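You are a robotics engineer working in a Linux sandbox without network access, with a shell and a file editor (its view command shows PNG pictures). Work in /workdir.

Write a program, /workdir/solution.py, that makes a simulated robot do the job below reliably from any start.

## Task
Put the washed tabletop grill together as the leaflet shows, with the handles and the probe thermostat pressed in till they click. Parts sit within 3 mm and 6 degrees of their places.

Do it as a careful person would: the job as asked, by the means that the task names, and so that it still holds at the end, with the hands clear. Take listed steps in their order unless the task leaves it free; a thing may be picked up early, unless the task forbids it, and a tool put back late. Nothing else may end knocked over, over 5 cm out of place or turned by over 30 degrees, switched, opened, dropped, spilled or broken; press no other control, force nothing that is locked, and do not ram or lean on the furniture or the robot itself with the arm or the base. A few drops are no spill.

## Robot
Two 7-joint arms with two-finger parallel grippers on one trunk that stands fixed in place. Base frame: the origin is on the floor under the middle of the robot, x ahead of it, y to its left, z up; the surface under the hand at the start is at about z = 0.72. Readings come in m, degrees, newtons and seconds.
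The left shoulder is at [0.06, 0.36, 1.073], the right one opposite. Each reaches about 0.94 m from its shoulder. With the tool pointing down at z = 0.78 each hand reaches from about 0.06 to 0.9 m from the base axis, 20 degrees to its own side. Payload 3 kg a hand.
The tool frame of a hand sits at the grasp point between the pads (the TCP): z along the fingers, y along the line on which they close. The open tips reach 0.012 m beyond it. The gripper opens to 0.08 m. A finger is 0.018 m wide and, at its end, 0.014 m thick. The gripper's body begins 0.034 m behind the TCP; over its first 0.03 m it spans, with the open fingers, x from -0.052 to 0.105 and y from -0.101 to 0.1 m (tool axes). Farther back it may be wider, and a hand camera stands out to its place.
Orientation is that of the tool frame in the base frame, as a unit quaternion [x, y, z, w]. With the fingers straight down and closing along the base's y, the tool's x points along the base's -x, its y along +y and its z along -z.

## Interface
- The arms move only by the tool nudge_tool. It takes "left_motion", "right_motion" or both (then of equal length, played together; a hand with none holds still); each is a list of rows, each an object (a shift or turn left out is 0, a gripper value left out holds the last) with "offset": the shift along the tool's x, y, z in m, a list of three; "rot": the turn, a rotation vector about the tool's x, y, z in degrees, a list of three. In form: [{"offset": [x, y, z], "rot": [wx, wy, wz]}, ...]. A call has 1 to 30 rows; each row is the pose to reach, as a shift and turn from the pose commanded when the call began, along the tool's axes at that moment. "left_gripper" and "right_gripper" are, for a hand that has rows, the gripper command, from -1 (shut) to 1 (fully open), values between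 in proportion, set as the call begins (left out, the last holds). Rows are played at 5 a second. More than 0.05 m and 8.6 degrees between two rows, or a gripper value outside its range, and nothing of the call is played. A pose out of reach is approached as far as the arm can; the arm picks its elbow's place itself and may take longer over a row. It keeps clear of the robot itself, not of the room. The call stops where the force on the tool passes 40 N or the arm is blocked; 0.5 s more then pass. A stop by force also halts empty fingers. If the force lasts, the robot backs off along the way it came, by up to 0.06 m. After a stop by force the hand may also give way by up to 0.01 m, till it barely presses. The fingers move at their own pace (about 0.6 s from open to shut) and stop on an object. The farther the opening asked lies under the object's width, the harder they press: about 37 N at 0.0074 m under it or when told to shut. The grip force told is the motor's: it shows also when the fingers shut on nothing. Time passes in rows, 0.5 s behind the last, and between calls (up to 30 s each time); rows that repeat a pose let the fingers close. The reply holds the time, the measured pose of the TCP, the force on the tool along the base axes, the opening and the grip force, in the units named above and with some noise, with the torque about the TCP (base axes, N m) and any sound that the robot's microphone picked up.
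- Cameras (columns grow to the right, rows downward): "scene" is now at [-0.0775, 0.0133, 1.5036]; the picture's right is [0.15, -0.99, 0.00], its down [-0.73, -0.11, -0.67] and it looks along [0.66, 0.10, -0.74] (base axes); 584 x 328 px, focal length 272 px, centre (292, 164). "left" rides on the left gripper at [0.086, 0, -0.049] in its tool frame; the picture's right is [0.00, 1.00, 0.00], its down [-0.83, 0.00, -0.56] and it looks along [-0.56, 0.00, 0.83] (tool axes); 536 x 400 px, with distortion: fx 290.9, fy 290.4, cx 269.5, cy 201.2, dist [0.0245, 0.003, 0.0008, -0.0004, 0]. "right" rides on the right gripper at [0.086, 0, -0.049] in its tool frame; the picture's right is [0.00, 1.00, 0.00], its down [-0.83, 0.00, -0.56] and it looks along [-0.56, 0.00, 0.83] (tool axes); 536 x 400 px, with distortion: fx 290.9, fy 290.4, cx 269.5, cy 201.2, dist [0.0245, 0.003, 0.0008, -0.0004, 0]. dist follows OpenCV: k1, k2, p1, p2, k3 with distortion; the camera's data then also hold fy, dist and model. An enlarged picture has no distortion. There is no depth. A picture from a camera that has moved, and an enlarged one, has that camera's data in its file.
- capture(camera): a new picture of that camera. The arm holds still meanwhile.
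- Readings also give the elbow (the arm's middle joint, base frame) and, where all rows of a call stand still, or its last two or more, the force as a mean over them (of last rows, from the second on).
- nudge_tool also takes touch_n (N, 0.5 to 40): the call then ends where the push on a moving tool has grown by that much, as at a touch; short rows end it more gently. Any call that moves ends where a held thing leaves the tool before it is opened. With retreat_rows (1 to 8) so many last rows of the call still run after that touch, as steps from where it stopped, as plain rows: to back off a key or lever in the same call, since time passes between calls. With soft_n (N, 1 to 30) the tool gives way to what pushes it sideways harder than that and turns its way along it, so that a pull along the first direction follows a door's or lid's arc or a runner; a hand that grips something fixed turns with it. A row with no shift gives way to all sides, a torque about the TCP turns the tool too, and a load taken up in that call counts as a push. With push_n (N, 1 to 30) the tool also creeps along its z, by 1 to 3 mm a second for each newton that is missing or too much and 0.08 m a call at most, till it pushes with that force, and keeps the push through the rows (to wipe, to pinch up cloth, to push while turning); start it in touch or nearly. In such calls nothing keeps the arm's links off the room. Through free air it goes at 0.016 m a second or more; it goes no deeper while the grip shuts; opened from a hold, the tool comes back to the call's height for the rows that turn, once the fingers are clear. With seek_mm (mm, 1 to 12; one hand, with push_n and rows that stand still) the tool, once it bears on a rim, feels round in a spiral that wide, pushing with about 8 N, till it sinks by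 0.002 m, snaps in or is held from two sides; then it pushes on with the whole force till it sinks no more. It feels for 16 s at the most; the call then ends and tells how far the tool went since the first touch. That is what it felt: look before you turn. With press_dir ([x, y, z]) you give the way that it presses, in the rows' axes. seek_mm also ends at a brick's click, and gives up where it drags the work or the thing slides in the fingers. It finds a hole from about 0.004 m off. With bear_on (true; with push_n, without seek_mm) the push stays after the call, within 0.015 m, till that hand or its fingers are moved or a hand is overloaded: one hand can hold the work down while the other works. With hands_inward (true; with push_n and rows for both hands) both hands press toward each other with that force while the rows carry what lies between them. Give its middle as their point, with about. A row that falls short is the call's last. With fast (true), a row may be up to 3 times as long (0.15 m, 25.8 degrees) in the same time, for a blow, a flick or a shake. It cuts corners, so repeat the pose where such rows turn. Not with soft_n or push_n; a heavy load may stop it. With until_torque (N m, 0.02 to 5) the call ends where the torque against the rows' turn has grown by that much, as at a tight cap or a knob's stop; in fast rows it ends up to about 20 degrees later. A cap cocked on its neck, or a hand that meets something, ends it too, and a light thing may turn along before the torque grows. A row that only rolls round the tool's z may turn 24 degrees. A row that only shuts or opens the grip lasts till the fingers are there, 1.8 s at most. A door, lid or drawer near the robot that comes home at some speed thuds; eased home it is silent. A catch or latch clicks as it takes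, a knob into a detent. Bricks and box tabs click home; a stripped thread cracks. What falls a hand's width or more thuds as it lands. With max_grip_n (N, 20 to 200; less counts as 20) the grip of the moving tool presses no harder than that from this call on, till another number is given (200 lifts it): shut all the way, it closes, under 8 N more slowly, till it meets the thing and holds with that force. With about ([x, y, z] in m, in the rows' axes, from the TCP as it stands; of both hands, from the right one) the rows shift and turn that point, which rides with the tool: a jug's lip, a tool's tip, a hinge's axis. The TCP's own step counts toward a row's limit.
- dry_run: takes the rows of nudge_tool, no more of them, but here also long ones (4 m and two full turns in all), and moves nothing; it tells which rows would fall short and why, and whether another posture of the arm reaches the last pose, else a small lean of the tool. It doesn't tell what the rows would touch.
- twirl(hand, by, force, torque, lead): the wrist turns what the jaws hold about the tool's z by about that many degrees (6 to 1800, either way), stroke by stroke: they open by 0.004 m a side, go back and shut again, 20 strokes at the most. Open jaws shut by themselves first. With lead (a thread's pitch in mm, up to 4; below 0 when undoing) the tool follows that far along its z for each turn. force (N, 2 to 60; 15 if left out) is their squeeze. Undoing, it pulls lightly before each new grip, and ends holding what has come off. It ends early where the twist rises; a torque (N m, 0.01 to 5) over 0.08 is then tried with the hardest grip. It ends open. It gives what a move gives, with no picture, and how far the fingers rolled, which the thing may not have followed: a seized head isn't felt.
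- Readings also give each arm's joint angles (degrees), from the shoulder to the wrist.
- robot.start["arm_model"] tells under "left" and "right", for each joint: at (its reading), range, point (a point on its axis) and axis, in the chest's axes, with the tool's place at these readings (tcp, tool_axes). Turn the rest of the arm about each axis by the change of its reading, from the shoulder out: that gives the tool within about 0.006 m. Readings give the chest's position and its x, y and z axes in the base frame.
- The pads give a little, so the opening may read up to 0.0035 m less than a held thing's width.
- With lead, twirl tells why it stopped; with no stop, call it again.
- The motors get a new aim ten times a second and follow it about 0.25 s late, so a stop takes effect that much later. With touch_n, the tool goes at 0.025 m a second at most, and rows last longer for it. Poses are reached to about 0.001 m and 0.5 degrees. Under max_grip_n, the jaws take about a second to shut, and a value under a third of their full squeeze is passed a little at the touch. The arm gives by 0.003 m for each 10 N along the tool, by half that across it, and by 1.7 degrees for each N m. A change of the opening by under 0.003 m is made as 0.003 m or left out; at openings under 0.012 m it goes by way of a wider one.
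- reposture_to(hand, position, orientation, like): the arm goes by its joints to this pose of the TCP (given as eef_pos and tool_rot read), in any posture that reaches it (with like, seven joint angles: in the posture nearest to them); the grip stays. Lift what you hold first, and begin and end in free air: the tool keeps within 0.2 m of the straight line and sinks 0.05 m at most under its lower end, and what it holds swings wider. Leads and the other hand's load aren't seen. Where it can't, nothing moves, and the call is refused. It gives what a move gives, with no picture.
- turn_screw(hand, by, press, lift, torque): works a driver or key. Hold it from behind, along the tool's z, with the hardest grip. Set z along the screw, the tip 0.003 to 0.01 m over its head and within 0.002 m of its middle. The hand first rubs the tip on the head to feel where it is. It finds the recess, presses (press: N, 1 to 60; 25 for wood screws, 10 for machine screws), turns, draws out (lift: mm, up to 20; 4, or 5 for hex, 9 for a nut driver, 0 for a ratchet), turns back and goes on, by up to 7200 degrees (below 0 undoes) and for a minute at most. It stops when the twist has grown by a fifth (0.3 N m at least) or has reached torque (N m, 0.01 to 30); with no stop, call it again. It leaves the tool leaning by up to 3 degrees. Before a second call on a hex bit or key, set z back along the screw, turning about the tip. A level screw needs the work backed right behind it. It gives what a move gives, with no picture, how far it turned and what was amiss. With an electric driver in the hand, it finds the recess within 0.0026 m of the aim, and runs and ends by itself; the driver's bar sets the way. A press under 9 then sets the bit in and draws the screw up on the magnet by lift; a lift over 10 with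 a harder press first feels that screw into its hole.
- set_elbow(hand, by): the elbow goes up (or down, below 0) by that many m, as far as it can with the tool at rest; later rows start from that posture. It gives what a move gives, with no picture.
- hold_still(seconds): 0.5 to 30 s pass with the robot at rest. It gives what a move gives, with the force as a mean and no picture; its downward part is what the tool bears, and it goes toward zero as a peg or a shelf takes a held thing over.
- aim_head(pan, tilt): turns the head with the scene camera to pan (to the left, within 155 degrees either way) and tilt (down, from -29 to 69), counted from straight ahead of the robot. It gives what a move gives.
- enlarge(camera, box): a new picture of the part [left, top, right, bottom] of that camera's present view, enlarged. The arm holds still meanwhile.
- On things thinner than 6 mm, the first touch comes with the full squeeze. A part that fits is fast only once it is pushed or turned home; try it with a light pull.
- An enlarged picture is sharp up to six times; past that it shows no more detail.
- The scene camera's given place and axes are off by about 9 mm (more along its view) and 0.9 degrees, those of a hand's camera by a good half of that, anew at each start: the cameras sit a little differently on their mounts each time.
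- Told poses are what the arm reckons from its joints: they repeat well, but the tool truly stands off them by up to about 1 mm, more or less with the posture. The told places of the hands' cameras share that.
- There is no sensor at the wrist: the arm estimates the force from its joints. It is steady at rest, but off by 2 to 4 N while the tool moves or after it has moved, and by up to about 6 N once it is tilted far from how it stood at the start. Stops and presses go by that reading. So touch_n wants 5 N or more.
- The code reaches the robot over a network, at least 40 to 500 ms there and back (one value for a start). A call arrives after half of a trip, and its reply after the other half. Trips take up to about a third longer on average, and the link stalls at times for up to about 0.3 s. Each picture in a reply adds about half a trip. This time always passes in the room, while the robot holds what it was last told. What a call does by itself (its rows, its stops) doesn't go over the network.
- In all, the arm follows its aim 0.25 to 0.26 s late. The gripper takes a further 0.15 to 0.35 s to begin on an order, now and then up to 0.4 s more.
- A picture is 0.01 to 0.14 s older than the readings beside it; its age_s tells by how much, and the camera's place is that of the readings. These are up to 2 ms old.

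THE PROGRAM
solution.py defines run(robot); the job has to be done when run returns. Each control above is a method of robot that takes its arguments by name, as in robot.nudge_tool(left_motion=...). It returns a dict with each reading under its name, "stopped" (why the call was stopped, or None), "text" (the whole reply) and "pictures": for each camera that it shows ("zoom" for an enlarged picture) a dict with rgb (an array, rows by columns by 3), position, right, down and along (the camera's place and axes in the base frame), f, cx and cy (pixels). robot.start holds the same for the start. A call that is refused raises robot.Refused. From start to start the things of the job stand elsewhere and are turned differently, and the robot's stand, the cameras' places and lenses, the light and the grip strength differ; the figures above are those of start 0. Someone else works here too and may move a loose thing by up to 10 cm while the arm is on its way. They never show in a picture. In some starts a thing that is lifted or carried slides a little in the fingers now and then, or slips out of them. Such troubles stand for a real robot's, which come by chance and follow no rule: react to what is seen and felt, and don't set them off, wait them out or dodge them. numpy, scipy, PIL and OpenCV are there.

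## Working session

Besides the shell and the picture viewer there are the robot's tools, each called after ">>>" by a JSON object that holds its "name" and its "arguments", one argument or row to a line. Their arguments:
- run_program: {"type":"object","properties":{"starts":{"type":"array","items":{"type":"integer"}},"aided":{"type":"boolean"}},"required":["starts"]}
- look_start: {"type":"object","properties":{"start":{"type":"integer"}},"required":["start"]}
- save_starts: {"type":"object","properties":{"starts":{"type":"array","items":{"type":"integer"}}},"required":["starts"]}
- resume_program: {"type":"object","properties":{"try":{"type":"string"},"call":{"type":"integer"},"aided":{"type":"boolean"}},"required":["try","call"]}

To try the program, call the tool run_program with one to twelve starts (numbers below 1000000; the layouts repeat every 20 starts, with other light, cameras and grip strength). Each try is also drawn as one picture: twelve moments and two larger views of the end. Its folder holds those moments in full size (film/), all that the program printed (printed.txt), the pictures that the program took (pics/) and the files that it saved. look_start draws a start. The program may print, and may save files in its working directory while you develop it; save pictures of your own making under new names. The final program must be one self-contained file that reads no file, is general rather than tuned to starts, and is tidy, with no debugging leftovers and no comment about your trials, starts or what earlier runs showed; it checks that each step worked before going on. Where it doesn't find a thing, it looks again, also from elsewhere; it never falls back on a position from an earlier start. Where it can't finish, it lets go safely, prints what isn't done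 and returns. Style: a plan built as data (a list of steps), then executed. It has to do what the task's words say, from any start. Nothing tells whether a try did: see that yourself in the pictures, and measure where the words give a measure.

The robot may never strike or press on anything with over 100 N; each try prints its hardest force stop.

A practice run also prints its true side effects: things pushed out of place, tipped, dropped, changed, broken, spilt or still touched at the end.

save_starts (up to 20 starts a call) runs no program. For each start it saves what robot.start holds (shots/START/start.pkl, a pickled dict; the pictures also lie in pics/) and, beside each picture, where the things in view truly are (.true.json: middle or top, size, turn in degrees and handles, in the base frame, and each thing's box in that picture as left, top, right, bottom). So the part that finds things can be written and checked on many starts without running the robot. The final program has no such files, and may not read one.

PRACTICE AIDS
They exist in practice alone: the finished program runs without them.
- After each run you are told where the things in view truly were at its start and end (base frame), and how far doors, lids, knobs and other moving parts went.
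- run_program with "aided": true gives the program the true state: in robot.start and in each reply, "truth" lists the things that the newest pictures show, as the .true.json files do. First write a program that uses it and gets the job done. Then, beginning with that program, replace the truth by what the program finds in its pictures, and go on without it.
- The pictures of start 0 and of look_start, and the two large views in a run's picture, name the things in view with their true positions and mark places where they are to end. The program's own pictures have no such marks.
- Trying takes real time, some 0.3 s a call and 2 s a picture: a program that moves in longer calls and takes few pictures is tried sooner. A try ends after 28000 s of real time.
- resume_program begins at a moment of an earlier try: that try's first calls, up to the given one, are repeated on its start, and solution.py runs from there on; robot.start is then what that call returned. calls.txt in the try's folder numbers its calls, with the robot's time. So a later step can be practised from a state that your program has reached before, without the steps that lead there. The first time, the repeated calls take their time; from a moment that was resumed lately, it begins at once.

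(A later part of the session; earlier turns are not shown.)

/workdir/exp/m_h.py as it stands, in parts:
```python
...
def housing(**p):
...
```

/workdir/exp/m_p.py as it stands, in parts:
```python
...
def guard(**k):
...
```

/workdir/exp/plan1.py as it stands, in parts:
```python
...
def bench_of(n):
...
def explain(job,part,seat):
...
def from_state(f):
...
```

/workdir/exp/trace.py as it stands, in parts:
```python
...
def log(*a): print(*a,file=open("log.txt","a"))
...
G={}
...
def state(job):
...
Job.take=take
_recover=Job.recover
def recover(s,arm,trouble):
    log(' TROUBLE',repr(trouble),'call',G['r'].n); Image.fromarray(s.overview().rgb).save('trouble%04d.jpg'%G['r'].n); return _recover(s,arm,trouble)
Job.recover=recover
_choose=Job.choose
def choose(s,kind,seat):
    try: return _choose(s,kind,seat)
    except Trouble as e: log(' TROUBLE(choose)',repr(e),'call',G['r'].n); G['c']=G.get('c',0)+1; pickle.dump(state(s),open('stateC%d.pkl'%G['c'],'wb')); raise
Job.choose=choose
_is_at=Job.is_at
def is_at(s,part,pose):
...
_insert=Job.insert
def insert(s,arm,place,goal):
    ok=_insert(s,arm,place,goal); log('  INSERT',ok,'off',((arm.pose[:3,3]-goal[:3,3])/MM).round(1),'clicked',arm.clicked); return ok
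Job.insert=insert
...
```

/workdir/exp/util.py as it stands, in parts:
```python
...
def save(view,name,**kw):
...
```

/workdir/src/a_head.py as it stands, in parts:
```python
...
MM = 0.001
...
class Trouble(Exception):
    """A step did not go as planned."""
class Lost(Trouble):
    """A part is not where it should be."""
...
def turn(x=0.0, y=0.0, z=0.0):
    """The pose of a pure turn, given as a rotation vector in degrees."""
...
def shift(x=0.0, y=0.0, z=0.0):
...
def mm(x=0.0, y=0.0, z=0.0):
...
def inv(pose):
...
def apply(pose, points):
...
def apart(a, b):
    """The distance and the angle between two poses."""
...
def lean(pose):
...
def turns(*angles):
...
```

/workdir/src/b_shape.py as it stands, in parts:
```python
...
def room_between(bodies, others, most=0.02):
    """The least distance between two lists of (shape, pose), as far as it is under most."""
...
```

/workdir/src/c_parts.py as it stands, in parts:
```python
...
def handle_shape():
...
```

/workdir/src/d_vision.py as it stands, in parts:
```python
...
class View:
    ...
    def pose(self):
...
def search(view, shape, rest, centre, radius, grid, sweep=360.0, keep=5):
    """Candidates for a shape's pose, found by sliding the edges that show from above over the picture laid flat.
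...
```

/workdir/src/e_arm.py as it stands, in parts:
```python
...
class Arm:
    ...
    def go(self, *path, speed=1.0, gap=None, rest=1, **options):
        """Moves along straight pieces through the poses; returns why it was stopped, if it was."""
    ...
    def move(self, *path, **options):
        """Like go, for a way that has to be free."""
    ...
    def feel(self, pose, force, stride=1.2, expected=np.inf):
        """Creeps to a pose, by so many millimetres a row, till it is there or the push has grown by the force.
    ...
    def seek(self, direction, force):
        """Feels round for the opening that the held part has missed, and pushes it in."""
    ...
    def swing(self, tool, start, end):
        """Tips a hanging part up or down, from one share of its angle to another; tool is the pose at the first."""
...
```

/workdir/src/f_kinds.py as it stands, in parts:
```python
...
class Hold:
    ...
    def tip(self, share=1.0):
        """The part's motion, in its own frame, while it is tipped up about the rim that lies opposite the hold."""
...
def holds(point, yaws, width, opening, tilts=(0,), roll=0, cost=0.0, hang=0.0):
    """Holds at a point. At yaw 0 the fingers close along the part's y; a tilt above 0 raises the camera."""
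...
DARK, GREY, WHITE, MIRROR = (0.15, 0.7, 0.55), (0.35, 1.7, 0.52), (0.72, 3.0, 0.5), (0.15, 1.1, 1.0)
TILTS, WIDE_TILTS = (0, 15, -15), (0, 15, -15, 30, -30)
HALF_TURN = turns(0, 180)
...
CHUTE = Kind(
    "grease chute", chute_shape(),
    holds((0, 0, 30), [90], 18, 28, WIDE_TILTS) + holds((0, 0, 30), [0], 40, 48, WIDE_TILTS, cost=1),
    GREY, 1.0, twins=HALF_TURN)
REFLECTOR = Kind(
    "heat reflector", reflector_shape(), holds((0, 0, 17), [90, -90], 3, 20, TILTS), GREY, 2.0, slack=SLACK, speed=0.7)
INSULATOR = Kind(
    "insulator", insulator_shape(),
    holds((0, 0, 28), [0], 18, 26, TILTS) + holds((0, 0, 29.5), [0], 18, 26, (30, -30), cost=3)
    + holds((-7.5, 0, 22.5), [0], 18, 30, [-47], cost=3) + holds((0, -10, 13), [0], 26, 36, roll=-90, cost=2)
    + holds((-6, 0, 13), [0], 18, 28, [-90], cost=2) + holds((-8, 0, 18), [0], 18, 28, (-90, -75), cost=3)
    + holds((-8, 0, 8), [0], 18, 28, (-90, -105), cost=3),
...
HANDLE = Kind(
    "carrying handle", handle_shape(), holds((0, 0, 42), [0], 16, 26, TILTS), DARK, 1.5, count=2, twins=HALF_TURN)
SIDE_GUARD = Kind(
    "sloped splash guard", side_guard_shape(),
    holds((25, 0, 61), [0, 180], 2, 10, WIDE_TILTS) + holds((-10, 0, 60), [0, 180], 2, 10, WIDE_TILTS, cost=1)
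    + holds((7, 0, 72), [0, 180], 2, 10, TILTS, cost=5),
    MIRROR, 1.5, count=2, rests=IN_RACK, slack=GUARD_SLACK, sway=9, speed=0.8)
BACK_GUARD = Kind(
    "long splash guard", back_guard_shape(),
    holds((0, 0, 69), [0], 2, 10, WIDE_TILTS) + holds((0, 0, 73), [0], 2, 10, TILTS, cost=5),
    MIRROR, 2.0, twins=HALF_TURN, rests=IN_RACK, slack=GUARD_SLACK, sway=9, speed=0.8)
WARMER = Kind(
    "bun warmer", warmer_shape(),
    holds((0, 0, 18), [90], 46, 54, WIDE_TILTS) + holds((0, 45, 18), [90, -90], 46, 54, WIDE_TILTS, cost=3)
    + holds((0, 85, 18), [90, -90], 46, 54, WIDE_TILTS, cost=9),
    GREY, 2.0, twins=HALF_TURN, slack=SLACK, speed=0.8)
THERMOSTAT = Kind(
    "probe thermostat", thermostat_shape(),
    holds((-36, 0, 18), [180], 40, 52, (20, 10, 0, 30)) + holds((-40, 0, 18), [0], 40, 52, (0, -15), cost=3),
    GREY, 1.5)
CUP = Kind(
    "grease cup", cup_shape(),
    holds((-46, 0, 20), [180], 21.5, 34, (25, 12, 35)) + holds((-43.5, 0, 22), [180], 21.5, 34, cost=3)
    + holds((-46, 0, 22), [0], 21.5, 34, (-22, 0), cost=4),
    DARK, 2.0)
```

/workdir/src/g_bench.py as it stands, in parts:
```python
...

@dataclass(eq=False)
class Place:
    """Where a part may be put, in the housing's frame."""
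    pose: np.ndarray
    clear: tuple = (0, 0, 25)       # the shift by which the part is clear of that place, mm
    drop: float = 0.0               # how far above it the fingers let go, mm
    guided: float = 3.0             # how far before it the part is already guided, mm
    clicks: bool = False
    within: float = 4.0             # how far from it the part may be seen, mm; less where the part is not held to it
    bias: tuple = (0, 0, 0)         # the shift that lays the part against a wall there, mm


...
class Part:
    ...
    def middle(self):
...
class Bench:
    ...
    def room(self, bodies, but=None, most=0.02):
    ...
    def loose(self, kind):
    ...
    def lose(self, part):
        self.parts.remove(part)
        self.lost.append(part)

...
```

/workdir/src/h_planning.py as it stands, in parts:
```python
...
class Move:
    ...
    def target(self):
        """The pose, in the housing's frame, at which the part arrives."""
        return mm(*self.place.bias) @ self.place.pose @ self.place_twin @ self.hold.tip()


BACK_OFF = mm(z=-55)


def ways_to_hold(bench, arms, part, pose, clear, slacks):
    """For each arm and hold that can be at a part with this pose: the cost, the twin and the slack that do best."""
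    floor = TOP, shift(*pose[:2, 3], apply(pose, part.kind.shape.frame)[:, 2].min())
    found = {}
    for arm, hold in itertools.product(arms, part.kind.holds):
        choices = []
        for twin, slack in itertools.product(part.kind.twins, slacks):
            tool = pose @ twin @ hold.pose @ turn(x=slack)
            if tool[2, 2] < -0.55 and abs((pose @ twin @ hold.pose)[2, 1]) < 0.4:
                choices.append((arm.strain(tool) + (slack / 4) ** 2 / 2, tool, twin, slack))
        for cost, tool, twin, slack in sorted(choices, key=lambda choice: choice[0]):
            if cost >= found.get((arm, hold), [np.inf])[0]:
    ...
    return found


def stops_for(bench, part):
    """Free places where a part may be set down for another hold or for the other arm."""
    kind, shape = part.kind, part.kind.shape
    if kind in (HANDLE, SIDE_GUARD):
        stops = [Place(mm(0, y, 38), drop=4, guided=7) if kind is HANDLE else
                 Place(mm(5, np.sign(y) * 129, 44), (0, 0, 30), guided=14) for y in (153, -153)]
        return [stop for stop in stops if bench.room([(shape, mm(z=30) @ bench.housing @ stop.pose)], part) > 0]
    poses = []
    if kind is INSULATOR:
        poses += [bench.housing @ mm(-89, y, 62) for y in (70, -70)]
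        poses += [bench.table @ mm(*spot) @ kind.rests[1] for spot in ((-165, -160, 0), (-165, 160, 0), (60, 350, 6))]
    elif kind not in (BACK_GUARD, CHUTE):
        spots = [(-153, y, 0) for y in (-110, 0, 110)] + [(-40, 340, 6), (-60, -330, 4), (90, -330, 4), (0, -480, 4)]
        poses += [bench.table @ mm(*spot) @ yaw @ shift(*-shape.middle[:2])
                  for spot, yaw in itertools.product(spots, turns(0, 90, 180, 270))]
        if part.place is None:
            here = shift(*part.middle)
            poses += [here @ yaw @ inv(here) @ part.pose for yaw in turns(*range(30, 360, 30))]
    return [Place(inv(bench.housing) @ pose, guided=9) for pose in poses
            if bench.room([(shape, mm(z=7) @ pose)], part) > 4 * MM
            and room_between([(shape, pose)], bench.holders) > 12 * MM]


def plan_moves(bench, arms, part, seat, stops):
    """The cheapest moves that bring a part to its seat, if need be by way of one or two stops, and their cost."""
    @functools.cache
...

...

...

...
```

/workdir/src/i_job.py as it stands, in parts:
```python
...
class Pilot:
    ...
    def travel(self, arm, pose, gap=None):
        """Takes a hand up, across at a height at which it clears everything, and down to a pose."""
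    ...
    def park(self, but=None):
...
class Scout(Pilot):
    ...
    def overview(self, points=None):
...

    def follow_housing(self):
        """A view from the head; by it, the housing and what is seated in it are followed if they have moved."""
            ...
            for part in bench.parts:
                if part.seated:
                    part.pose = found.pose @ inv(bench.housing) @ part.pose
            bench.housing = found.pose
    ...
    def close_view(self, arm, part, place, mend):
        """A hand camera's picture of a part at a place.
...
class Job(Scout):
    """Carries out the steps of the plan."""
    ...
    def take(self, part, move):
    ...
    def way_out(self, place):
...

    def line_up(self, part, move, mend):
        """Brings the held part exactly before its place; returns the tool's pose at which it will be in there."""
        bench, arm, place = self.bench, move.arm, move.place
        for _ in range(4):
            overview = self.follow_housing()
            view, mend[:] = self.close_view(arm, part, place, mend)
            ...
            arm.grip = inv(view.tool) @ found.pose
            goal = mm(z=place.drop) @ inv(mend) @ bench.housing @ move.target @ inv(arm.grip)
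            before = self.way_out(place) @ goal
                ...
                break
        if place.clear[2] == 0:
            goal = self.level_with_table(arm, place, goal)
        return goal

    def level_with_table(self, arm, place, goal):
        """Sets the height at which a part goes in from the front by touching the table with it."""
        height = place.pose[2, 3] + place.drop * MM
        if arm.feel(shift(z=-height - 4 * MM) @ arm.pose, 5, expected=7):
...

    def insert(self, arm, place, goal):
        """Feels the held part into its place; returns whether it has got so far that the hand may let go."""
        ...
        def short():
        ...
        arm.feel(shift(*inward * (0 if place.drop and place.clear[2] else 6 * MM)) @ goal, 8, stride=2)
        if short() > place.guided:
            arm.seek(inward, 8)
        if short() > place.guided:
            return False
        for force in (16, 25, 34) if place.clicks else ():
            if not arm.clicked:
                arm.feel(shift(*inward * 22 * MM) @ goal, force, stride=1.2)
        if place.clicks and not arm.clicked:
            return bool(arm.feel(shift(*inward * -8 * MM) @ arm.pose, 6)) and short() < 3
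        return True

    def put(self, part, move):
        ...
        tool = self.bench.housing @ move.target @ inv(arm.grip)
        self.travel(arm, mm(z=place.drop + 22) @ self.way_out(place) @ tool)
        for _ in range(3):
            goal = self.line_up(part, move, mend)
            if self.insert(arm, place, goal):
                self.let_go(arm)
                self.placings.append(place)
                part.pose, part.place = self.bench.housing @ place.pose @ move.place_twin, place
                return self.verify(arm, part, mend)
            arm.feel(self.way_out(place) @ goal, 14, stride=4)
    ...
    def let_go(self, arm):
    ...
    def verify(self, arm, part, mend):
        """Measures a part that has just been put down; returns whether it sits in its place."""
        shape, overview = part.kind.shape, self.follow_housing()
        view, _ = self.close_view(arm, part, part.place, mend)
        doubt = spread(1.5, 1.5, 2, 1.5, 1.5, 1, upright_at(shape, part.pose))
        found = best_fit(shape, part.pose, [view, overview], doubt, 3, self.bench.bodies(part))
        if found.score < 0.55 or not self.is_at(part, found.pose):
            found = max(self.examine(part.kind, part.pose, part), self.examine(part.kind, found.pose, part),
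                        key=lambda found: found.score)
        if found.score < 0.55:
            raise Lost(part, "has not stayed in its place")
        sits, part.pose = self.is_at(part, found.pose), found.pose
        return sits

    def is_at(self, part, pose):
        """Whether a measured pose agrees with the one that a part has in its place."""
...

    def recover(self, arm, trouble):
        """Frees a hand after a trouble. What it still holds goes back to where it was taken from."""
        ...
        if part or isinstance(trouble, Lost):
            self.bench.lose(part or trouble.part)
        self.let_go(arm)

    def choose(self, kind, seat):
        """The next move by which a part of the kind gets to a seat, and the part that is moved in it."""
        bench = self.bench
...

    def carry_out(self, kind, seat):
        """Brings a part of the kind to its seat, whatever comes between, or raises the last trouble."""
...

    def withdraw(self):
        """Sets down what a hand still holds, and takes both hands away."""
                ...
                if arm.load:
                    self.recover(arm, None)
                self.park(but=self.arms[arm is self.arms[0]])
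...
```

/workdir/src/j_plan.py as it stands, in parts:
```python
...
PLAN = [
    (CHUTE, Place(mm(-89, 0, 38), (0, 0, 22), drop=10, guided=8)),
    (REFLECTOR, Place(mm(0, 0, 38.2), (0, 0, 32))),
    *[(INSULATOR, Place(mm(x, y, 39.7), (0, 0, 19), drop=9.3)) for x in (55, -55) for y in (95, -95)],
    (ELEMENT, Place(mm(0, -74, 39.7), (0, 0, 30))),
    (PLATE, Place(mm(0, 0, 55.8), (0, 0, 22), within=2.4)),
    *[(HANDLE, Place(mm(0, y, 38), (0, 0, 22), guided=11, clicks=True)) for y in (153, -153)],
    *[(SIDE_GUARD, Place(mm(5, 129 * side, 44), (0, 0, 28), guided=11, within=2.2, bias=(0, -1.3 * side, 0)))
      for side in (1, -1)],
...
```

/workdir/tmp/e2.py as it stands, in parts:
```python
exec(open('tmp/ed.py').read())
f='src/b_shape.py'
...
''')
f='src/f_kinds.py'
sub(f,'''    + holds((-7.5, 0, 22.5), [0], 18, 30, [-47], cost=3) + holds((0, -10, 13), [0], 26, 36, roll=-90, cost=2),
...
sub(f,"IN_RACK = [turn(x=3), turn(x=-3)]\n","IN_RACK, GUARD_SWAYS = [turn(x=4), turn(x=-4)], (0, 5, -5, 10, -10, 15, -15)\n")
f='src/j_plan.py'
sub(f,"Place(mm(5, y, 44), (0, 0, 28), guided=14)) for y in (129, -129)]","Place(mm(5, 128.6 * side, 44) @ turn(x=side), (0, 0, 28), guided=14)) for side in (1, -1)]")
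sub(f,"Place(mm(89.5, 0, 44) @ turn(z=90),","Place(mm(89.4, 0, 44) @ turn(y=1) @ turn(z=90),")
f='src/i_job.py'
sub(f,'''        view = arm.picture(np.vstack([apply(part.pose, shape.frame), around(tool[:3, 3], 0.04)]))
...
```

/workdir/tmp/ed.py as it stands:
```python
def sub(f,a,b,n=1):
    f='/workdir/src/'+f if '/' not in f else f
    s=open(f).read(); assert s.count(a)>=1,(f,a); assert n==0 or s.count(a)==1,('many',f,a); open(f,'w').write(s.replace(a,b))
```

```bash
cd /workdir; cat > tmp/m1.py <<'E'
import glob,re,numpy as np
for d in sorted(glob.glob('runs/017_*')):
    R={}; arm=None
    for l in open(d+'/log.txt'):
        if l.startswith('STEP'): st=int(l.split()[1])
        if l.startswith(' TAKE'): arm=l.split(' hold')[0].split()[-1][0]
        m=re.search(r'close_view_housing ([\d.]+)/(\d+).*in housing \[(.*)\]',l)
        if m and float(m[1])>.6: R.setdefault(arm,[]).append([float(x) for x in m[3].split()][:3])
    print(d[-2:],*['%s mean %s sd %s'%(a,np.mean(v,0).round(1),np.std(v,0).round(1)) for a,v in sorted(R.items())])
E
python3 tmp/m1.py; cat > tmp/b6.py <<'E'
from exp.plan1 import *
job=from_state('runs/017_start44/stateC1.pkl'); B=job.bench
for p in B.parts:
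    if p.kind.sway: print(p.kind.name,(inv(B.housing)@p.pose)[:3,3]*1000,lean(p.pose))
explain(job,B.loose(WARMER)[0],PLAN[13][1])
E
OMP_NUM_THREADS=1 ./py tmp/b6.py | cut -c1-420; grep -n "def warmer_shape" -A14 src/c_parts.py; grep -n "def palm_shape" -A14 src/c_parts.py;  grep -n "def finger_shape" -A12 src/c_parts.py
```

```text
40 l mean [-1.   0.3 -0.7] sd [0.6 0.8 0.3] r mean [ 0.7  0.1 -0.2] sd [0.2 0.7 0.2]
42 l mean [ 0.1 -1.3 -0.1] sd [0.7 0.8 0.2] r mean [-0.8 -0.1 -0.2] sd [1.2 0.9 0.7]
44 l mean [ 0.8  0.5 -0.4] sd [0.4 0.4 0.3] r mean [ 0.6  0.3 -0.3] sd [0.7 0.6 0.2]
46 l mean [-0.7 -0.8 -0.3] sd [0.7 0.7 0.2] r mean [0.5 0.4 0.2] sd [0.2 0.7 0.3]
50 l mean [ 0.7  0.1 -0. ] sd [0.4 0.7 0.2] r mean [-0.   0.1 -0.1] sd [0.8 0.6 0.3]
52 l mean [ 0.4 -0.6 -0.4] sd [0.6 0.5 0.3] r mean [0.5 0.4 0.2] sd [0.5 0.9 0.6]
53 l mean [ 0.2 -1.6 -0.1] sd [0.5 0.9 0.4] r mean [ 0.4  0.7 -0.2] sd [0.8 0.5 0.3]
58 l mean [ 0.1 -0.4 -0.1] sd [0.7 0.4 0.2] r mean [-0.1  0.2 -0.2] sd [0.9 0.7 0.2]
long splash guard [90.26  1.85 43.82] 4.243182056448313
sloped splash guard [  4.61 128.84  44.25] 1.3866055292314114
sloped splash guard [   4.87 -128.32   44.45] 4.0850592368115874
== bun warmer [   9.01 -457.3     5.43] -86.69311170073583
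   pick r  0:0,20 1:0,20 2:0,20 3:0,20 4:0,20 5:0,20 6:0,20 7:0,20 8:0,20 9:0,20 10:0,20 11:0,20 12:0,20 13:0,20 14:0,20 15:0,20 16:0,20 17:0,17 18:0,20 19:0,16 20:0,20 21:0,17 22:0,20 23:0,16 24:0,20
   pick l  0:inf,20 1:inf,20 2:inf,20 3:inf,20 4:inf,20 5:inf,20 6:inf,20 7:inf,20 8:5,8 9:inf,20 10:inf,20 11:inf,20 12:inf,20 13:inf,20 14:5,8 15:inf,20 16:4,3 17:inf,20 18:3,3 19:inf,20 20:inf,20 21:inf,20 22:4,3 23:inf,20 24:3,3
   place r  0:0,0f/guard 1:0,0f/guard 2:0,0f/guard 3:0,0f/guard 4:0,0f/guard 5:0,0f/guard 6:2,0f/guard 7:0,0f/guard 8:0,0f/guard 9:0,0f/guard 10:0,0f/guard 11:0,0f/guard 12:0,0f/guard 13:0,0f/guard 14:0,0f/guard 15:1,-0f/guard 16:2,0f/guard 17:0,-0f/guard 18:0,0f/guard 19:0,-0f/guard 20:0,0f/guard 21:0,0f/guard 22:0,0f/guard 23:0,0f/guard 24:0,0f/guard
   place l  0:0,0f/guard 1:0,0f/guard 2:0,0f/guard 3:0,0f/guard 4:0,0f/guard 5:0,0f/guard 6:0,0f/guard 7:0,0f/guard 8:0,0f/guard 9:0,0f/guard 10:0,0f/guard 11:0,0f/guard 12:0,0f/guard 13:0,0f/guard 14:0,0f/guard 15:0,0f/guard 16:0,-0f/guard 17:0,0f/guard 18:0,-0f/guard 19:0,0f/guard 20:0,-0f/guard 21:0,-0f/guard 22:0,-0f/guard 23:0,-0f/guard 24:0,-0f/guard
126:def warmer_shape():
127-    s = Shape(3)
128-    s.block((-23, 23), (-139, 139), (10, 11.7))
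129-    for side in (1, -1):
130-        s.box(sorted((23 * side, 21.1 * side)), (-139, 139), (10, 20))
131-        s.block((-23, 23), sorted((138.8 * side, 137 * side)), (0, 11.7))
132-        s.loop([(x, 138.8 * side, z) for x, z in ((-23, 0), (-23, 11.7), (23, 11.7), (23, 0))], mark=1)
133-    return s
134-
135-
136-def thermostat_shape():
137-    s = Shape(2)
138-    s.box((-59.7, 0), (-19.8, 19.8), (0, 28), rounding=4.6, glare=-1)
139-    s.rod((0, 0, 14), (33, 0, 14), 5)
140-    s.rod((-35.8, 0, 28), (-35.8, 0, 35.6), 30.3, glare=1)
175:def palm_shape():
176-    """The gripper's body, the box on its one side, the camera on its stalk, and the wrist."""
177-    s = Shape()
178-    s.prism([(-20, -101, -33.5), (20, -101, -33.5), (33, -101, -110), (-33, -101, -110)], (0, 202, 0))
179-    s.block((-53, -20), (-18, 18), (-88, -44.5))
180-    s.block((68, 105), (-16, 16), (-88, -48.5))
181-    s.prism([(25, -7, -90), (70, -7, -62), (70, -7, -85), (25, -7, -112)], (0, 14, 0))
182-    s.block((-68, 68), (-68, 68), (-260, -107))
183-    return s
184-
185-
186-def surroundings_shape():
187-    """In the housing's frame: the leaflet's stand, the cloths, the wall at the left and the corner at the right."""
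188-    s = Shape()
189-    s.prism([(237, -310, 0), (400, -310, 270), (400, -310, 0)], (0, 450, 0))
165:def finger_shape(gap):
166-    """Both fingers in the tool's frame, at an opening in whole millimetres."""
167-    s = Shape(3)
168-    for side in (1, -1):
169-        near = gap / 2
170-        s.block((-9, 9), sorted((near * side, (near + 14) * side)), (-7, 12))
171-        s.prism([(-10.5, (near + y) * side, z) for y, z in ((1, -7), (15, -7), (28, -34), (6, -34))], (21, 0, 0))
172-    return s
173-
174-
175-def palm_shape():
176-    """The gripper's body, the box on its one side, the camera on its stalk, and the wrist."""
177-    s = Shape()
```

```bash
cd /workdir; cat > tmp/e1.py <<'E'
exec(open('tmp/ed.py').read())
f='src/g_bench.py'
sub(f,"""    bias: tuple = (0, 0, 0)         # the shift that lays the part against a wall there, mm
""","""    tries: tuple = (None,) * 3      # for each try, how far along its y the part is aimed, mm; None is to feel round
    wall: int = 0                   # the side, along its y, of the wall on which the part is to lean
""")
sub('src/h_planning.py',"return mm(*self.place.bias) @ self.place.pose","return self.place.pose")
sub('src/h_planning.py',"""Place(mm(5, np.sign(y) * 129, 44), (0, 0, 30), guided=14) for y""","""slot(mm(5, np.sign(y) * 129, 44), -np.sign(y)) for y""")
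sub(f,"""@dataclass(eq=False)
class Part:""","""def slot(pose, wall):
    \"\"\"The place of a guard.\"\"\"
    return Place(pose, (0, 0, 26), guided=9, within=2.0, tries=(0, 1, -1, 0, 2, -2, 1, -1, 0, 3, -3), wall=wall)


@dataclass(eq=False)
class Part:""")
f='src/j_plan.py'
s=open(f).read(); a=s.index("    *[(SIDE_GUARD"); b=s.index("]\n\n\ndef run")
s=s[:a]+"""    *[(SIDE_GUARD, slot(mm(5, 129 * side, 44), -side)) for side in (1, -1)],
    (BACK_GUARD, slot(mm(89, 0, 44) @ turn(z=90), -1)),
    (WARMER, Place(mm(43, 0, 96), (0, 0, 28), guided=12, within=2.4)),
    (THERMOSTAT, Place(mm(-104, -88, 10), (-45, 0, 0), guided=25, clicks=True, tries=(0, 1.2, -1.2, None, None))),
    (CUP, Place(mm(-72.3, 0, 10), (-87, 0, 0), drop=2, guided=5, within=2.4, tries=(0, 1.2, -1.2, None, None))),
"""+s[b:]; open(f,'w').write(s)
f='src/i_job.py'
sub(f,"def line_up(self, part, move, mend):","def line_up(self, part, move, mend, aside):")
sub(f,"""        bench, arm, place = self.bench, move.arm, move.place
        for _ in range(4):""","""        bench, arm, place = self.bench, move.arm, move.place
        target = shift(*place.pose[:3, 1] * aside * MM) @ move.target
        for _ in range(4):""")
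sub(f,"inv(mend) @ bench.housing @ move.target @ inv(arm.grip)","inv(mend) @ bench.housing @ target @ inv(arm.grip)")
sub(f,"def insert(self, arm, place, goal):","def insert(self, arm, place, goal, seek):")
sub(f,"""        if short() > place.guided:
            arm.seek(inward, 8)""","""        if seek and short() > place.guided:
            arm.seek(inward, 8)""")
sub(f,"""        for force in (16, 25, 34) if place.clicks else ():
            if not arm.clicked:
                arm.feel(shift(*inward * 22 * MM) @ goal, force, stride=1.2)
        if place.clicks and not arm.clicked:
            return bool(arm.feel(shift(*inward * -8 * MM) @ arm.pose, 6)) and short() < 3
        return True
""","""        if place.wall:
            seat = self.bench.housing @ place.pose
            leaning = mm(0, place.wall, 14.5) @ turn(x=-1.3 * place.wall) @ mm(z=-14)
            arm.go(seat @ leaning @ inv(seat) @ arm.pose, speed=0.04)
        return self.press_home(arm, inward, goal) and short() < 5 if place.clicks else True

    def press_home(self, arm, inward, goal):
        \"\"\"Presses the held part in, ever harder, till it clicks; without a click, a light pull tells if it is fast.\"\"\"
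        for force, depth in ((16, 6), (25, 8), (30, 11), (35, 16)):
            if not arm.clicked and not arm.feel(shift(*inward * depth * MM) @ goal, force):
                arm.move(shift(*inward * -2 * MM) @ arm.pose, speed=0.05)
        return arm.clicked or bool(arm.feel(shift(*inward * -8 * MM) @ arm.pose, 6))
""")
sub(f,"""        self.travel(arm, mm(z=place.drop + 22) @ self.way_out(place) @ tool)
        for _ in range(3):
            goal = self.line_up(part, move, mend)
            if self.insert(arm, place, goal):""","""        if place.clear[2] == 0:
            self.travel(arm, mm(z=95) @ tool)
            _, mend = self.close_view(arm, part, place, mend)
        self.travel(arm, mm(z=place.drop + 22) @ self.way_out(place) @ tool)
        for aside in place.tries:
            goal = self.line_up(part, move, mend, aside or 0)
            if self.insert(arm, place, goal, seek=aside is None):""")
sub(f,"""                part.pose, part.place = self.bench.housing @ place.pose @ move.place_twin, place
                return self.verify(arm, part, mend)""","""                part.pose, part.place = self.bench.housing @ place.pose @ move.place_twin, place
                return self.verify(arm, part, mend)""")
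sub(f,"""        shape, overview = part.kind.shape, self.follow_housing()
""","""        shape, overview = part.kind.shape, self.follow_housing(part)
""")
sub(f,"""        if found.score < 0.55 or not self.is_at(part, found.pose):
""","""        if found.score < 0.55 or not self.is_at(part, found.pose):
            self.park()
            self.follow_housing(part)
""")
sub(f,"""        sits, part.pose = self.is_at(part, found.pose), found.pose
        return sits
""","""        sits = self.is_at(part, found.pose)
        if not (sits and part.place.wall):
            part.pose = found.pose
        return sits
""")
sub(f,"def follow_housing(self):","def follow_housing(self, newest=None):")
sub(f,"                if part.seated:\n                    part.pose = found","                if part.seated or part is newest:\n                    part.pose = found")
sub(f,"""            self.bench.lose(part or trouble.part)
        self.let_go(arm)
""","""            self.bench.lose(part or trouble.part)
        self.let_go(arm)
        self.park()
        self.follow_housing()
""")
f='exp/trace.py'
sub(f,"""def insert(s,arm,place,goal):
    ok=_insert(s,arm,place,goal)""","""def insert(s,arm,place,goal,seek):
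    ok=_insert(s,arm,place,goal,seek)""")
E
python3 tmp/e1.py; grep -h "follow_housing" runs/017_start{42,52,58}/log.txt | sed 's/.*housing \([0-9.]*\)\/\([0-9]*\).*moved.*/\1 \2/' | awk '{c=($2<150)?"a":($2<300)?"b":($2<600)?"c":"d"; n[c]++; s[c]+=$1; if(!(c in m)||$1<m[c])m[c]=$1} END{for(c in n)print c,n[c],s[c]/n[c],m[c]}'; sed -n '/def handle_shape/,/return/p;/def chute_shape/,/return/p' src/c_parts.py; sed -n 1,116p src/b_shape.py | grep -n "def \|\"\"\""
```

```text
a 14 0.485 0.00
b 6 0.785 0.73
c 54 0.825926 0.74
d 91 0.88967 0.81
def chute_shape():
    s = Shape(1.5)
    s.block((-9, 9), (-20, 20), (24, 26))
    s.block((-5.1, 5.1), (-13, 13), (0, 24))
    s.rectangle((-9, 9), (-20, 20), 26, inside=1)
    s.rectangle((-5.3, 5.3), (-16.3, 16.3), 26, inside=-1)
    s.rectangle((-9, 9), (-20, 20), 24)
    s.rectangle((-5.1, 5.1), (-13, 13), 0)
    for i, j in itertools.product((1, -1), repeat=2):
        s.line((5.1 * i, 13 * j, 0), (7 * i, 15 * j, 24))
    return s
def handle_shape():
    s = Shape(2)
    s.box((-42.8, 42.8), (-7.9, 7.9), (34, 46), rounding=3, glare=-1)
    for side in (1, -1):
        s.rod((34 * side, 0, 11.6), (34 * side, 0, 34), 13.4, glare=-1)
        s.circle((34 * side, 0, 11.6), 13.4, inside=-1)
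        s.block((34 * side - 2, 34 * side + 2), (-2, 2), (0, 12))
    return s
4:    """A rigid thing as points along its edges, and convex solids that hide what lies behind them.
9:    """
12:    def __init__(self, spacing=2.5, painted=False):
19:    def add(self, points, tangents, radius=0.0, faces=((0, 0, 0), (0, 0, 0)), bright=(0, 0, 0), glare=0, mark=0):
25:    def line(self, a, b, **look):
31:    def loop(self, corners, inside=0, **look):
32:        """A closed flat outline; inside is 1 where it encloses something brighter and -1 for something darker."""
38:    def rectangle(self, xs, ys, z, **look):
41:    def circle(self, centre, size, axis=Z, inside=0, **look):
49:    def prism(self, outline, depth):
50:        """A solid: a flat convex outline swept along the vector depth."""
63:    def block(self, xs, ys, zs):
67:    def rod(self, a, b, size, **look):
75:    def box(self, xs, ys, zs, rounding=0.0, **look):
76:        """A solid box with its twelve edges."""
86:    def outline(self, eye, up=Z):
87:        """The edges as they face an eye in the shape's frame: points, tangents, brighter sides and marks."""
104:    def hides(self, eye, points, margin):
105:        """Which of the points, given in the shape's frame, are hidden from the eye by the solids grown by margin."""
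```

```bash
cd /workdir; cat > tmp/e1.py <<'E'
exec(open('tmp/ed.py').read())
f='src/i_job.py'
sub(f,"""        return self.press_home(arm, inward, goal) and short() < 5 if place.clicks else True
""","""        return not place.clicks or self.press_home(arm, inward, goal)
""")
sub(f,"""                return self.verify(arm, part, mend)""","""                return self.verify(arm, part, mend)""")
sub(f,"""        if found.score < 0.55:
            raise Lost(part, "has not stayed in its place")
""","""        if part.place.clicks and arm.clicked and (found.score < 0.55 or apart(found.pose, part.pose)[0] < 7 * MM):
            return True
        if found.score < 0.55:
            raise Lost(part, "has not stayed in its place")
""")
s=open(f).read(); a=s.index("    def recover("); b=s.index("    def choose(")
s=s[:a]+'''    def put_back(self, arm):
        """Takes the held part back to where it came from, or failing that sets it down where the hand is."""
        part, (pose, way_out) = arm.load, self.origin
        tool = pose @ arm.hold.tip() @ inv(arm.grip)
        try:
            self.travel(arm, mm(z=10) @ way_out @ tool)
            if not arm.feel(way_out @ tool, 6, stride=3) and not arm.feel(tool, 7, stride=2, expected=4):
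                arm.feel(mm(z=-5) @ arm.swing(tool, 1, 0), 6)
        except Trouble:
            if arm.load:
                arm.feel(mm(z=-200) @ arm.pose, 6, stride=3)
        finally:
            self.bench.lose(part)

    def recover(self, arm):
        """Frees a hand after a trouble, and sees whether the housing has kept its place."""
        if arm.load:
            self.put_back(arm)
        self.let_go(arm)
        self.park()
        self.follow_housing()

'''+s[b:]
a=s.index("    def carry_out("); b=s.index("    def withdraw(")
s=s[:a]+'''    def attempt(self, kind, seat):
        """One pick and place on the way to a seat; returns whether a part sits there after it."""
        arm = None
        try:
            part, move = self.choose(kind, seat)
            arm = move.arm
            self.take(part, move)
            part.seated = self.put(part, move) and move.place is seat
            return part.seated
        except Trouble as trouble:
            if isinstance(trouble, Lost):
                self.bench.lose(trouble.part)
            if arm:
                self.recover(arm)
            raise

    def carry_out(self, kind, seat):
        """Brings a part of the kind to its seat, whatever comes between, or raises the last trouble."""
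        last, told = Trouble("the %s does not sit in its place" % kind.name), []
        for _ in range(14):
            try:
                if self.attempt(kind, seat):
                    return
            except Trouble as trouble:
                last, told = trouble, told + [str(trouble)]
                if not isinstance(trouble, Lost) and told.count(told[-1]) > 2:
                    break
        raise last

'''+s[b:]
s=s.replace("self.recover(arm, None)","self.recover(arm)")
open(f,'w').write(s)
sub('src/g_bench.py',"""        self.parts.remove(part)
        self.lost.append(part)""","""        if part in self.parts:
            self.parts.remove(part)
            self.lost.append(part)""")
f='exp/trace.py'
s=open(f).read(); a=s.index("_recover=Job.recover"); b=s.index("_is_at=Job.is_at")
s=s[:a]+'''_recover=Job.recover
def recover(s,arm):
    log(' TROUBLE',repr(sys.exc_info()[1]),'call',G['r'].n); Image.fromarray(s.overview().rgb).save('trouble%04d.jpg'%G['r'].n); return _recover(s,arm)
Job.recover=recover
_choose=Job.choose
def choose(s,kind,seat):
    try: return _choose(s,kind,seat)
    except Trouble as e: log(' TROUBLE(choose)',repr(e),'call',G['r'].n); G['c']=G.get('c',0)+1; pickle.dump(state(s),open('stateC%d.pkl'%G['c'],'wb')); raise
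Job.choose=choose
'''+s[b:]; open(f,'w').write(s)
f='src/f_kinds.py'
sub(f,"""holds((0, 0, 30), [0], 40, 48, WIDE_TILTS, cost=1),
    GREY, 1.0, twins=HALF_TURN)""","""holds((0, 0, 30), [0], 40, 48, WIDE_TILTS, cost=1)
    + holds((-6, 0, 30.5), [0], 40, 48, [-48], cost=5) + holds((6.5, 0, 29.5), [0], 40, 48, [56], cost=6)
    + holds((8, 0, 23), [0], 40, 48, [81], cost=3) + holds((-8, 0, 23), [0], 40, 48, [-81], cost=3),
    GREY, 1.0, twins=HALF_TURN, rests=[np.eye(4), mm(z=5) @ turn(y=81)])""")
sub(f,"""    "carrying handle", handle_shape(), holds((0, 0, 42), [0], 16, 26, TILTS), DARK, 1.5, count=2, twins=HALF_TURN)""",
"""    "carrying handle", handle_shape(),
    holds((0, 0, 42), [0], 16, 26, TILTS) + holds((0, -6, 40), [0], 12, 24, TILTS, roll=-90, cost=2)
    + holds((0, 6, 40), [0], 12, 24, TILTS, roll=90, cost=2)
    + [hold for x in (34, -34) for hold in holds((x, 7.5, 21), [90], 13.4, 26, [65], cost=5)],
    DARK, 1.5, count=2, twins=HALF_TURN, rests=[np.eye(4), mm(z=7) @ turn(x=90)])""")
f='src/h_planning.py'
sub(f,"tool[2, 2] < -0.55","tool[2, 2] < -0.4")
s=open(f).read(); a=s.index("def stops_for("); b=s.index("def plan_moves(")
s=s[:a]+'''def stops_for(bench, part):
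    """Free places where a part may be set down for another hold or for the other arm."""
    kind, shape = part.kind, part.kind.shape
    stops, poses = [], []
    if kind is HANDLE:
        stops = [Place(mm(0, y, 38), drop=6, guided=3.5) for y in (153, -153)]
    if kind is SIDE_GUARD:
        stops = [slot(mm(5, 129 * side, 44), -side) for side in (1, -1)]
    if kind is INSULATOR:
        poses += [bench.housing @ mm(-89, y, 62) for y in (70, -70)]
        poses += [bench.table @ mm(*spot) @ kind.rests[1] for spot in ((-165, -160, 0), (-165, 160, 0), (60, 350, 6))]
    elif not kind.sway:
        rest = shift(*-apply(kind.rests[-1], shape.middle)[:2]) @ kind.rests[-1]
        poses += [bench.table @ mm(*spot) @ yaw @ rest for spot in SPOTS for yaw in turns(0, 90, 180, 270)]
        if part.place is None and (rest[2, 2] > 0.9 or lean(part.pose) > 45):
            here = shift(*part.middle)
            poses += [here @ yaw @ inv(here) @ part.pose for yaw in turns(*range(30, 360, 30))]
    stops += [Place(inv(bench.housing) @ pose, guided=9) for pose in poses
              if room_between([(shape, pose)], bench.holders) > 12 * MM]
    return [stop for stop in stops
            if bench.room([(shape, mm(*stop.clear) @ bench.housing @ stop.pose)], part) > 4 * MM
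            and (stop.drop or stop.wall or bench.room([(shape, mm(z=7) @ bench.housing @ stop.pose)], part) > 4 * MM)]


'''+s[b:]
s=s.replace("BACK_OFF = mm(z=-55)\n","BACK_OFF = mm(z=-55)\nSPOTS = [(-153, -110, 0), (-153, 0, 0), (-153, 110, 0), (-40, 340, 6), (-60, -330, 4), (90, -330, 4), (0, -480, 4)]\n")
open(f,'w').write(s)
E
python3 tmp/e1.py; cat > tmp/b7.py <<'E'
from exp.plan1 import *
def one(a):
    n,k,seed=a; rng=np.random.default_rng(seed); job=bench_of(n); B=job.bench
    for kind,seat in PLAN[:k]:
        p=B.loose(kind)
        if p:
            if kind in(CHUTE,INSULATOR,HANDLE): B.holders.append(p[0].body)
            p[0].pose=B.housing@seat.pose; p[0].seated=True
    kind,seat=PLAN[k]; p=B.loose(kind)[0]; m=p.middle.copy(); B.holders.append(p.body)
    rest=shift(*-apply(kind.rests[1],kind.shape.middle)[:2])@kind.rests[1]
    for _ in range(99):
        p.pose=shift(*m[:2]+rng.normal(size=2)*.03,.726)@turn(z=rng.uniform(0,360))@rest
        if B.room([(kind.shape,mm(z=2)@p.pose)],p)>.003: break
    t=time.time(); s=''
    for _ in range(6):
        try: q,m=job.choose(kind,seat)
        except Trouble: s+=' F'; continue
        s+=' %s%s%d>%s'%(q.kind.name[-3:] if q is not p else '',m.arm.name[0],q.kind.holds.index(m.hold),(m.place.pose[:2,3]*1000).round().astype(int))
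        q.pose=B.housing@m.place.pose@m.place_twin; q.place=m.place
        if m.place is seat: break
    return '%d %d:%s %.0fs'%(n,k,s,time.time()-t)
from multiprocessing import Pool
for r in Pool(2).imap(one,[(n,k,n) for k in eval(sys.argv[2]) for n in eval(sys.argv[1])]): print(r)
E
OMP_NUM_THREADS=1 timeout 550 ./py tmp/b7.py "(0,3,5,6,11,13)" "(0,9)"
```

```text
0 0: r12>[-140    0] r11>[-89   0] 2s
3 0: r12>[  55 -460] r11>[-89   0] 2s
5 0: r12>[  77 -330] r11>[-89   0] 2s
6 0: r12>[-140  110] r11>[-89   0] 2s
11 0: F F F F F F 25s
13 0: F dler0>[   0 -153] r11>[-89   0] 5s
0 9: r9>[   0 -153] r0>[   0 -153] 2s
3 9: r10>[   0 -153] r0>[   0 -153] 2s
5 9: r6>[  67 -330] r10>[   0 -153] r0>[   0 -153] 4s
6 9: l9>[   0 -153] r0>[   0 -153] 2s
11 9: r10>[   0 -153] r0>[   0 -153] 2s
13 9: r10>[   0 -153] r0>[   0 -153] 2s
```

```bash
cd /workdir; OMP_NUM_THREADS=1 ./py exp/plan1.py "(2,4,8,12,11,15)" | cut -c1-200; ./mk; python3 -m pyflakes solution.py 2>/dev/null | head
```

```text
 2 chu:l0 ref:l3 ins:l0 ins:l0 ins:l0 ins:l8+r5+l0 ele:r9(3)+l0(3) pla:l4 han:l0 han:r0 gua:l0s2 gua:l0 gua:l0s-4 war:l8 the:r1 cup:r1 39s
 4 chu:r0 ref:l3 ins:l0 ins:r0 ins:r0 ins:l8+l5+r0 ele:r0 pla:l4 han:l0 han:r0 gua:l0s2 gua:l0 gua:l0 war:r0 the:l2 cup:r0 48s
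 8 chu:r0 ref:l3 ins:l0 ins:l0 ins:l0 ins:l8+r5+r0 ele:l1s6 pla:l4 han:l0 han:r0 gua:l0s2 gua:l0 gua:l0 war:l0 the:r0 cup:r3 41s
12 chu:r0 ref:l3 ins:l0 ins:r0 ins:r0 ins:l10+r5+r0 ele:r0 pla:l4 han:l2 han:r0 gua:l0s2 gua:l0 gua:l0 war:r0 the:l1 cup:l3 45s
11 chu:r0 ref:l3 ins:l2 ins:r0 ins:r1 ins:r0 ele:r0 pla:l4 han:r0+l0 han:r0 gua:l22s-6 gua:l0s-6 gua:l3s10(3) war:r2 the:l1 cup:l1 32s
15 chu:l0 ref:l3s-6 ins:l0 ins:l0 ins:l0 ins:l0 ele:r1s-11+l3 pla:l4 han:l0 han:r0 gua:l0 gua:l0 gua:l0s-2 war:r0+l2 the:r1 cup:r1 36s
```

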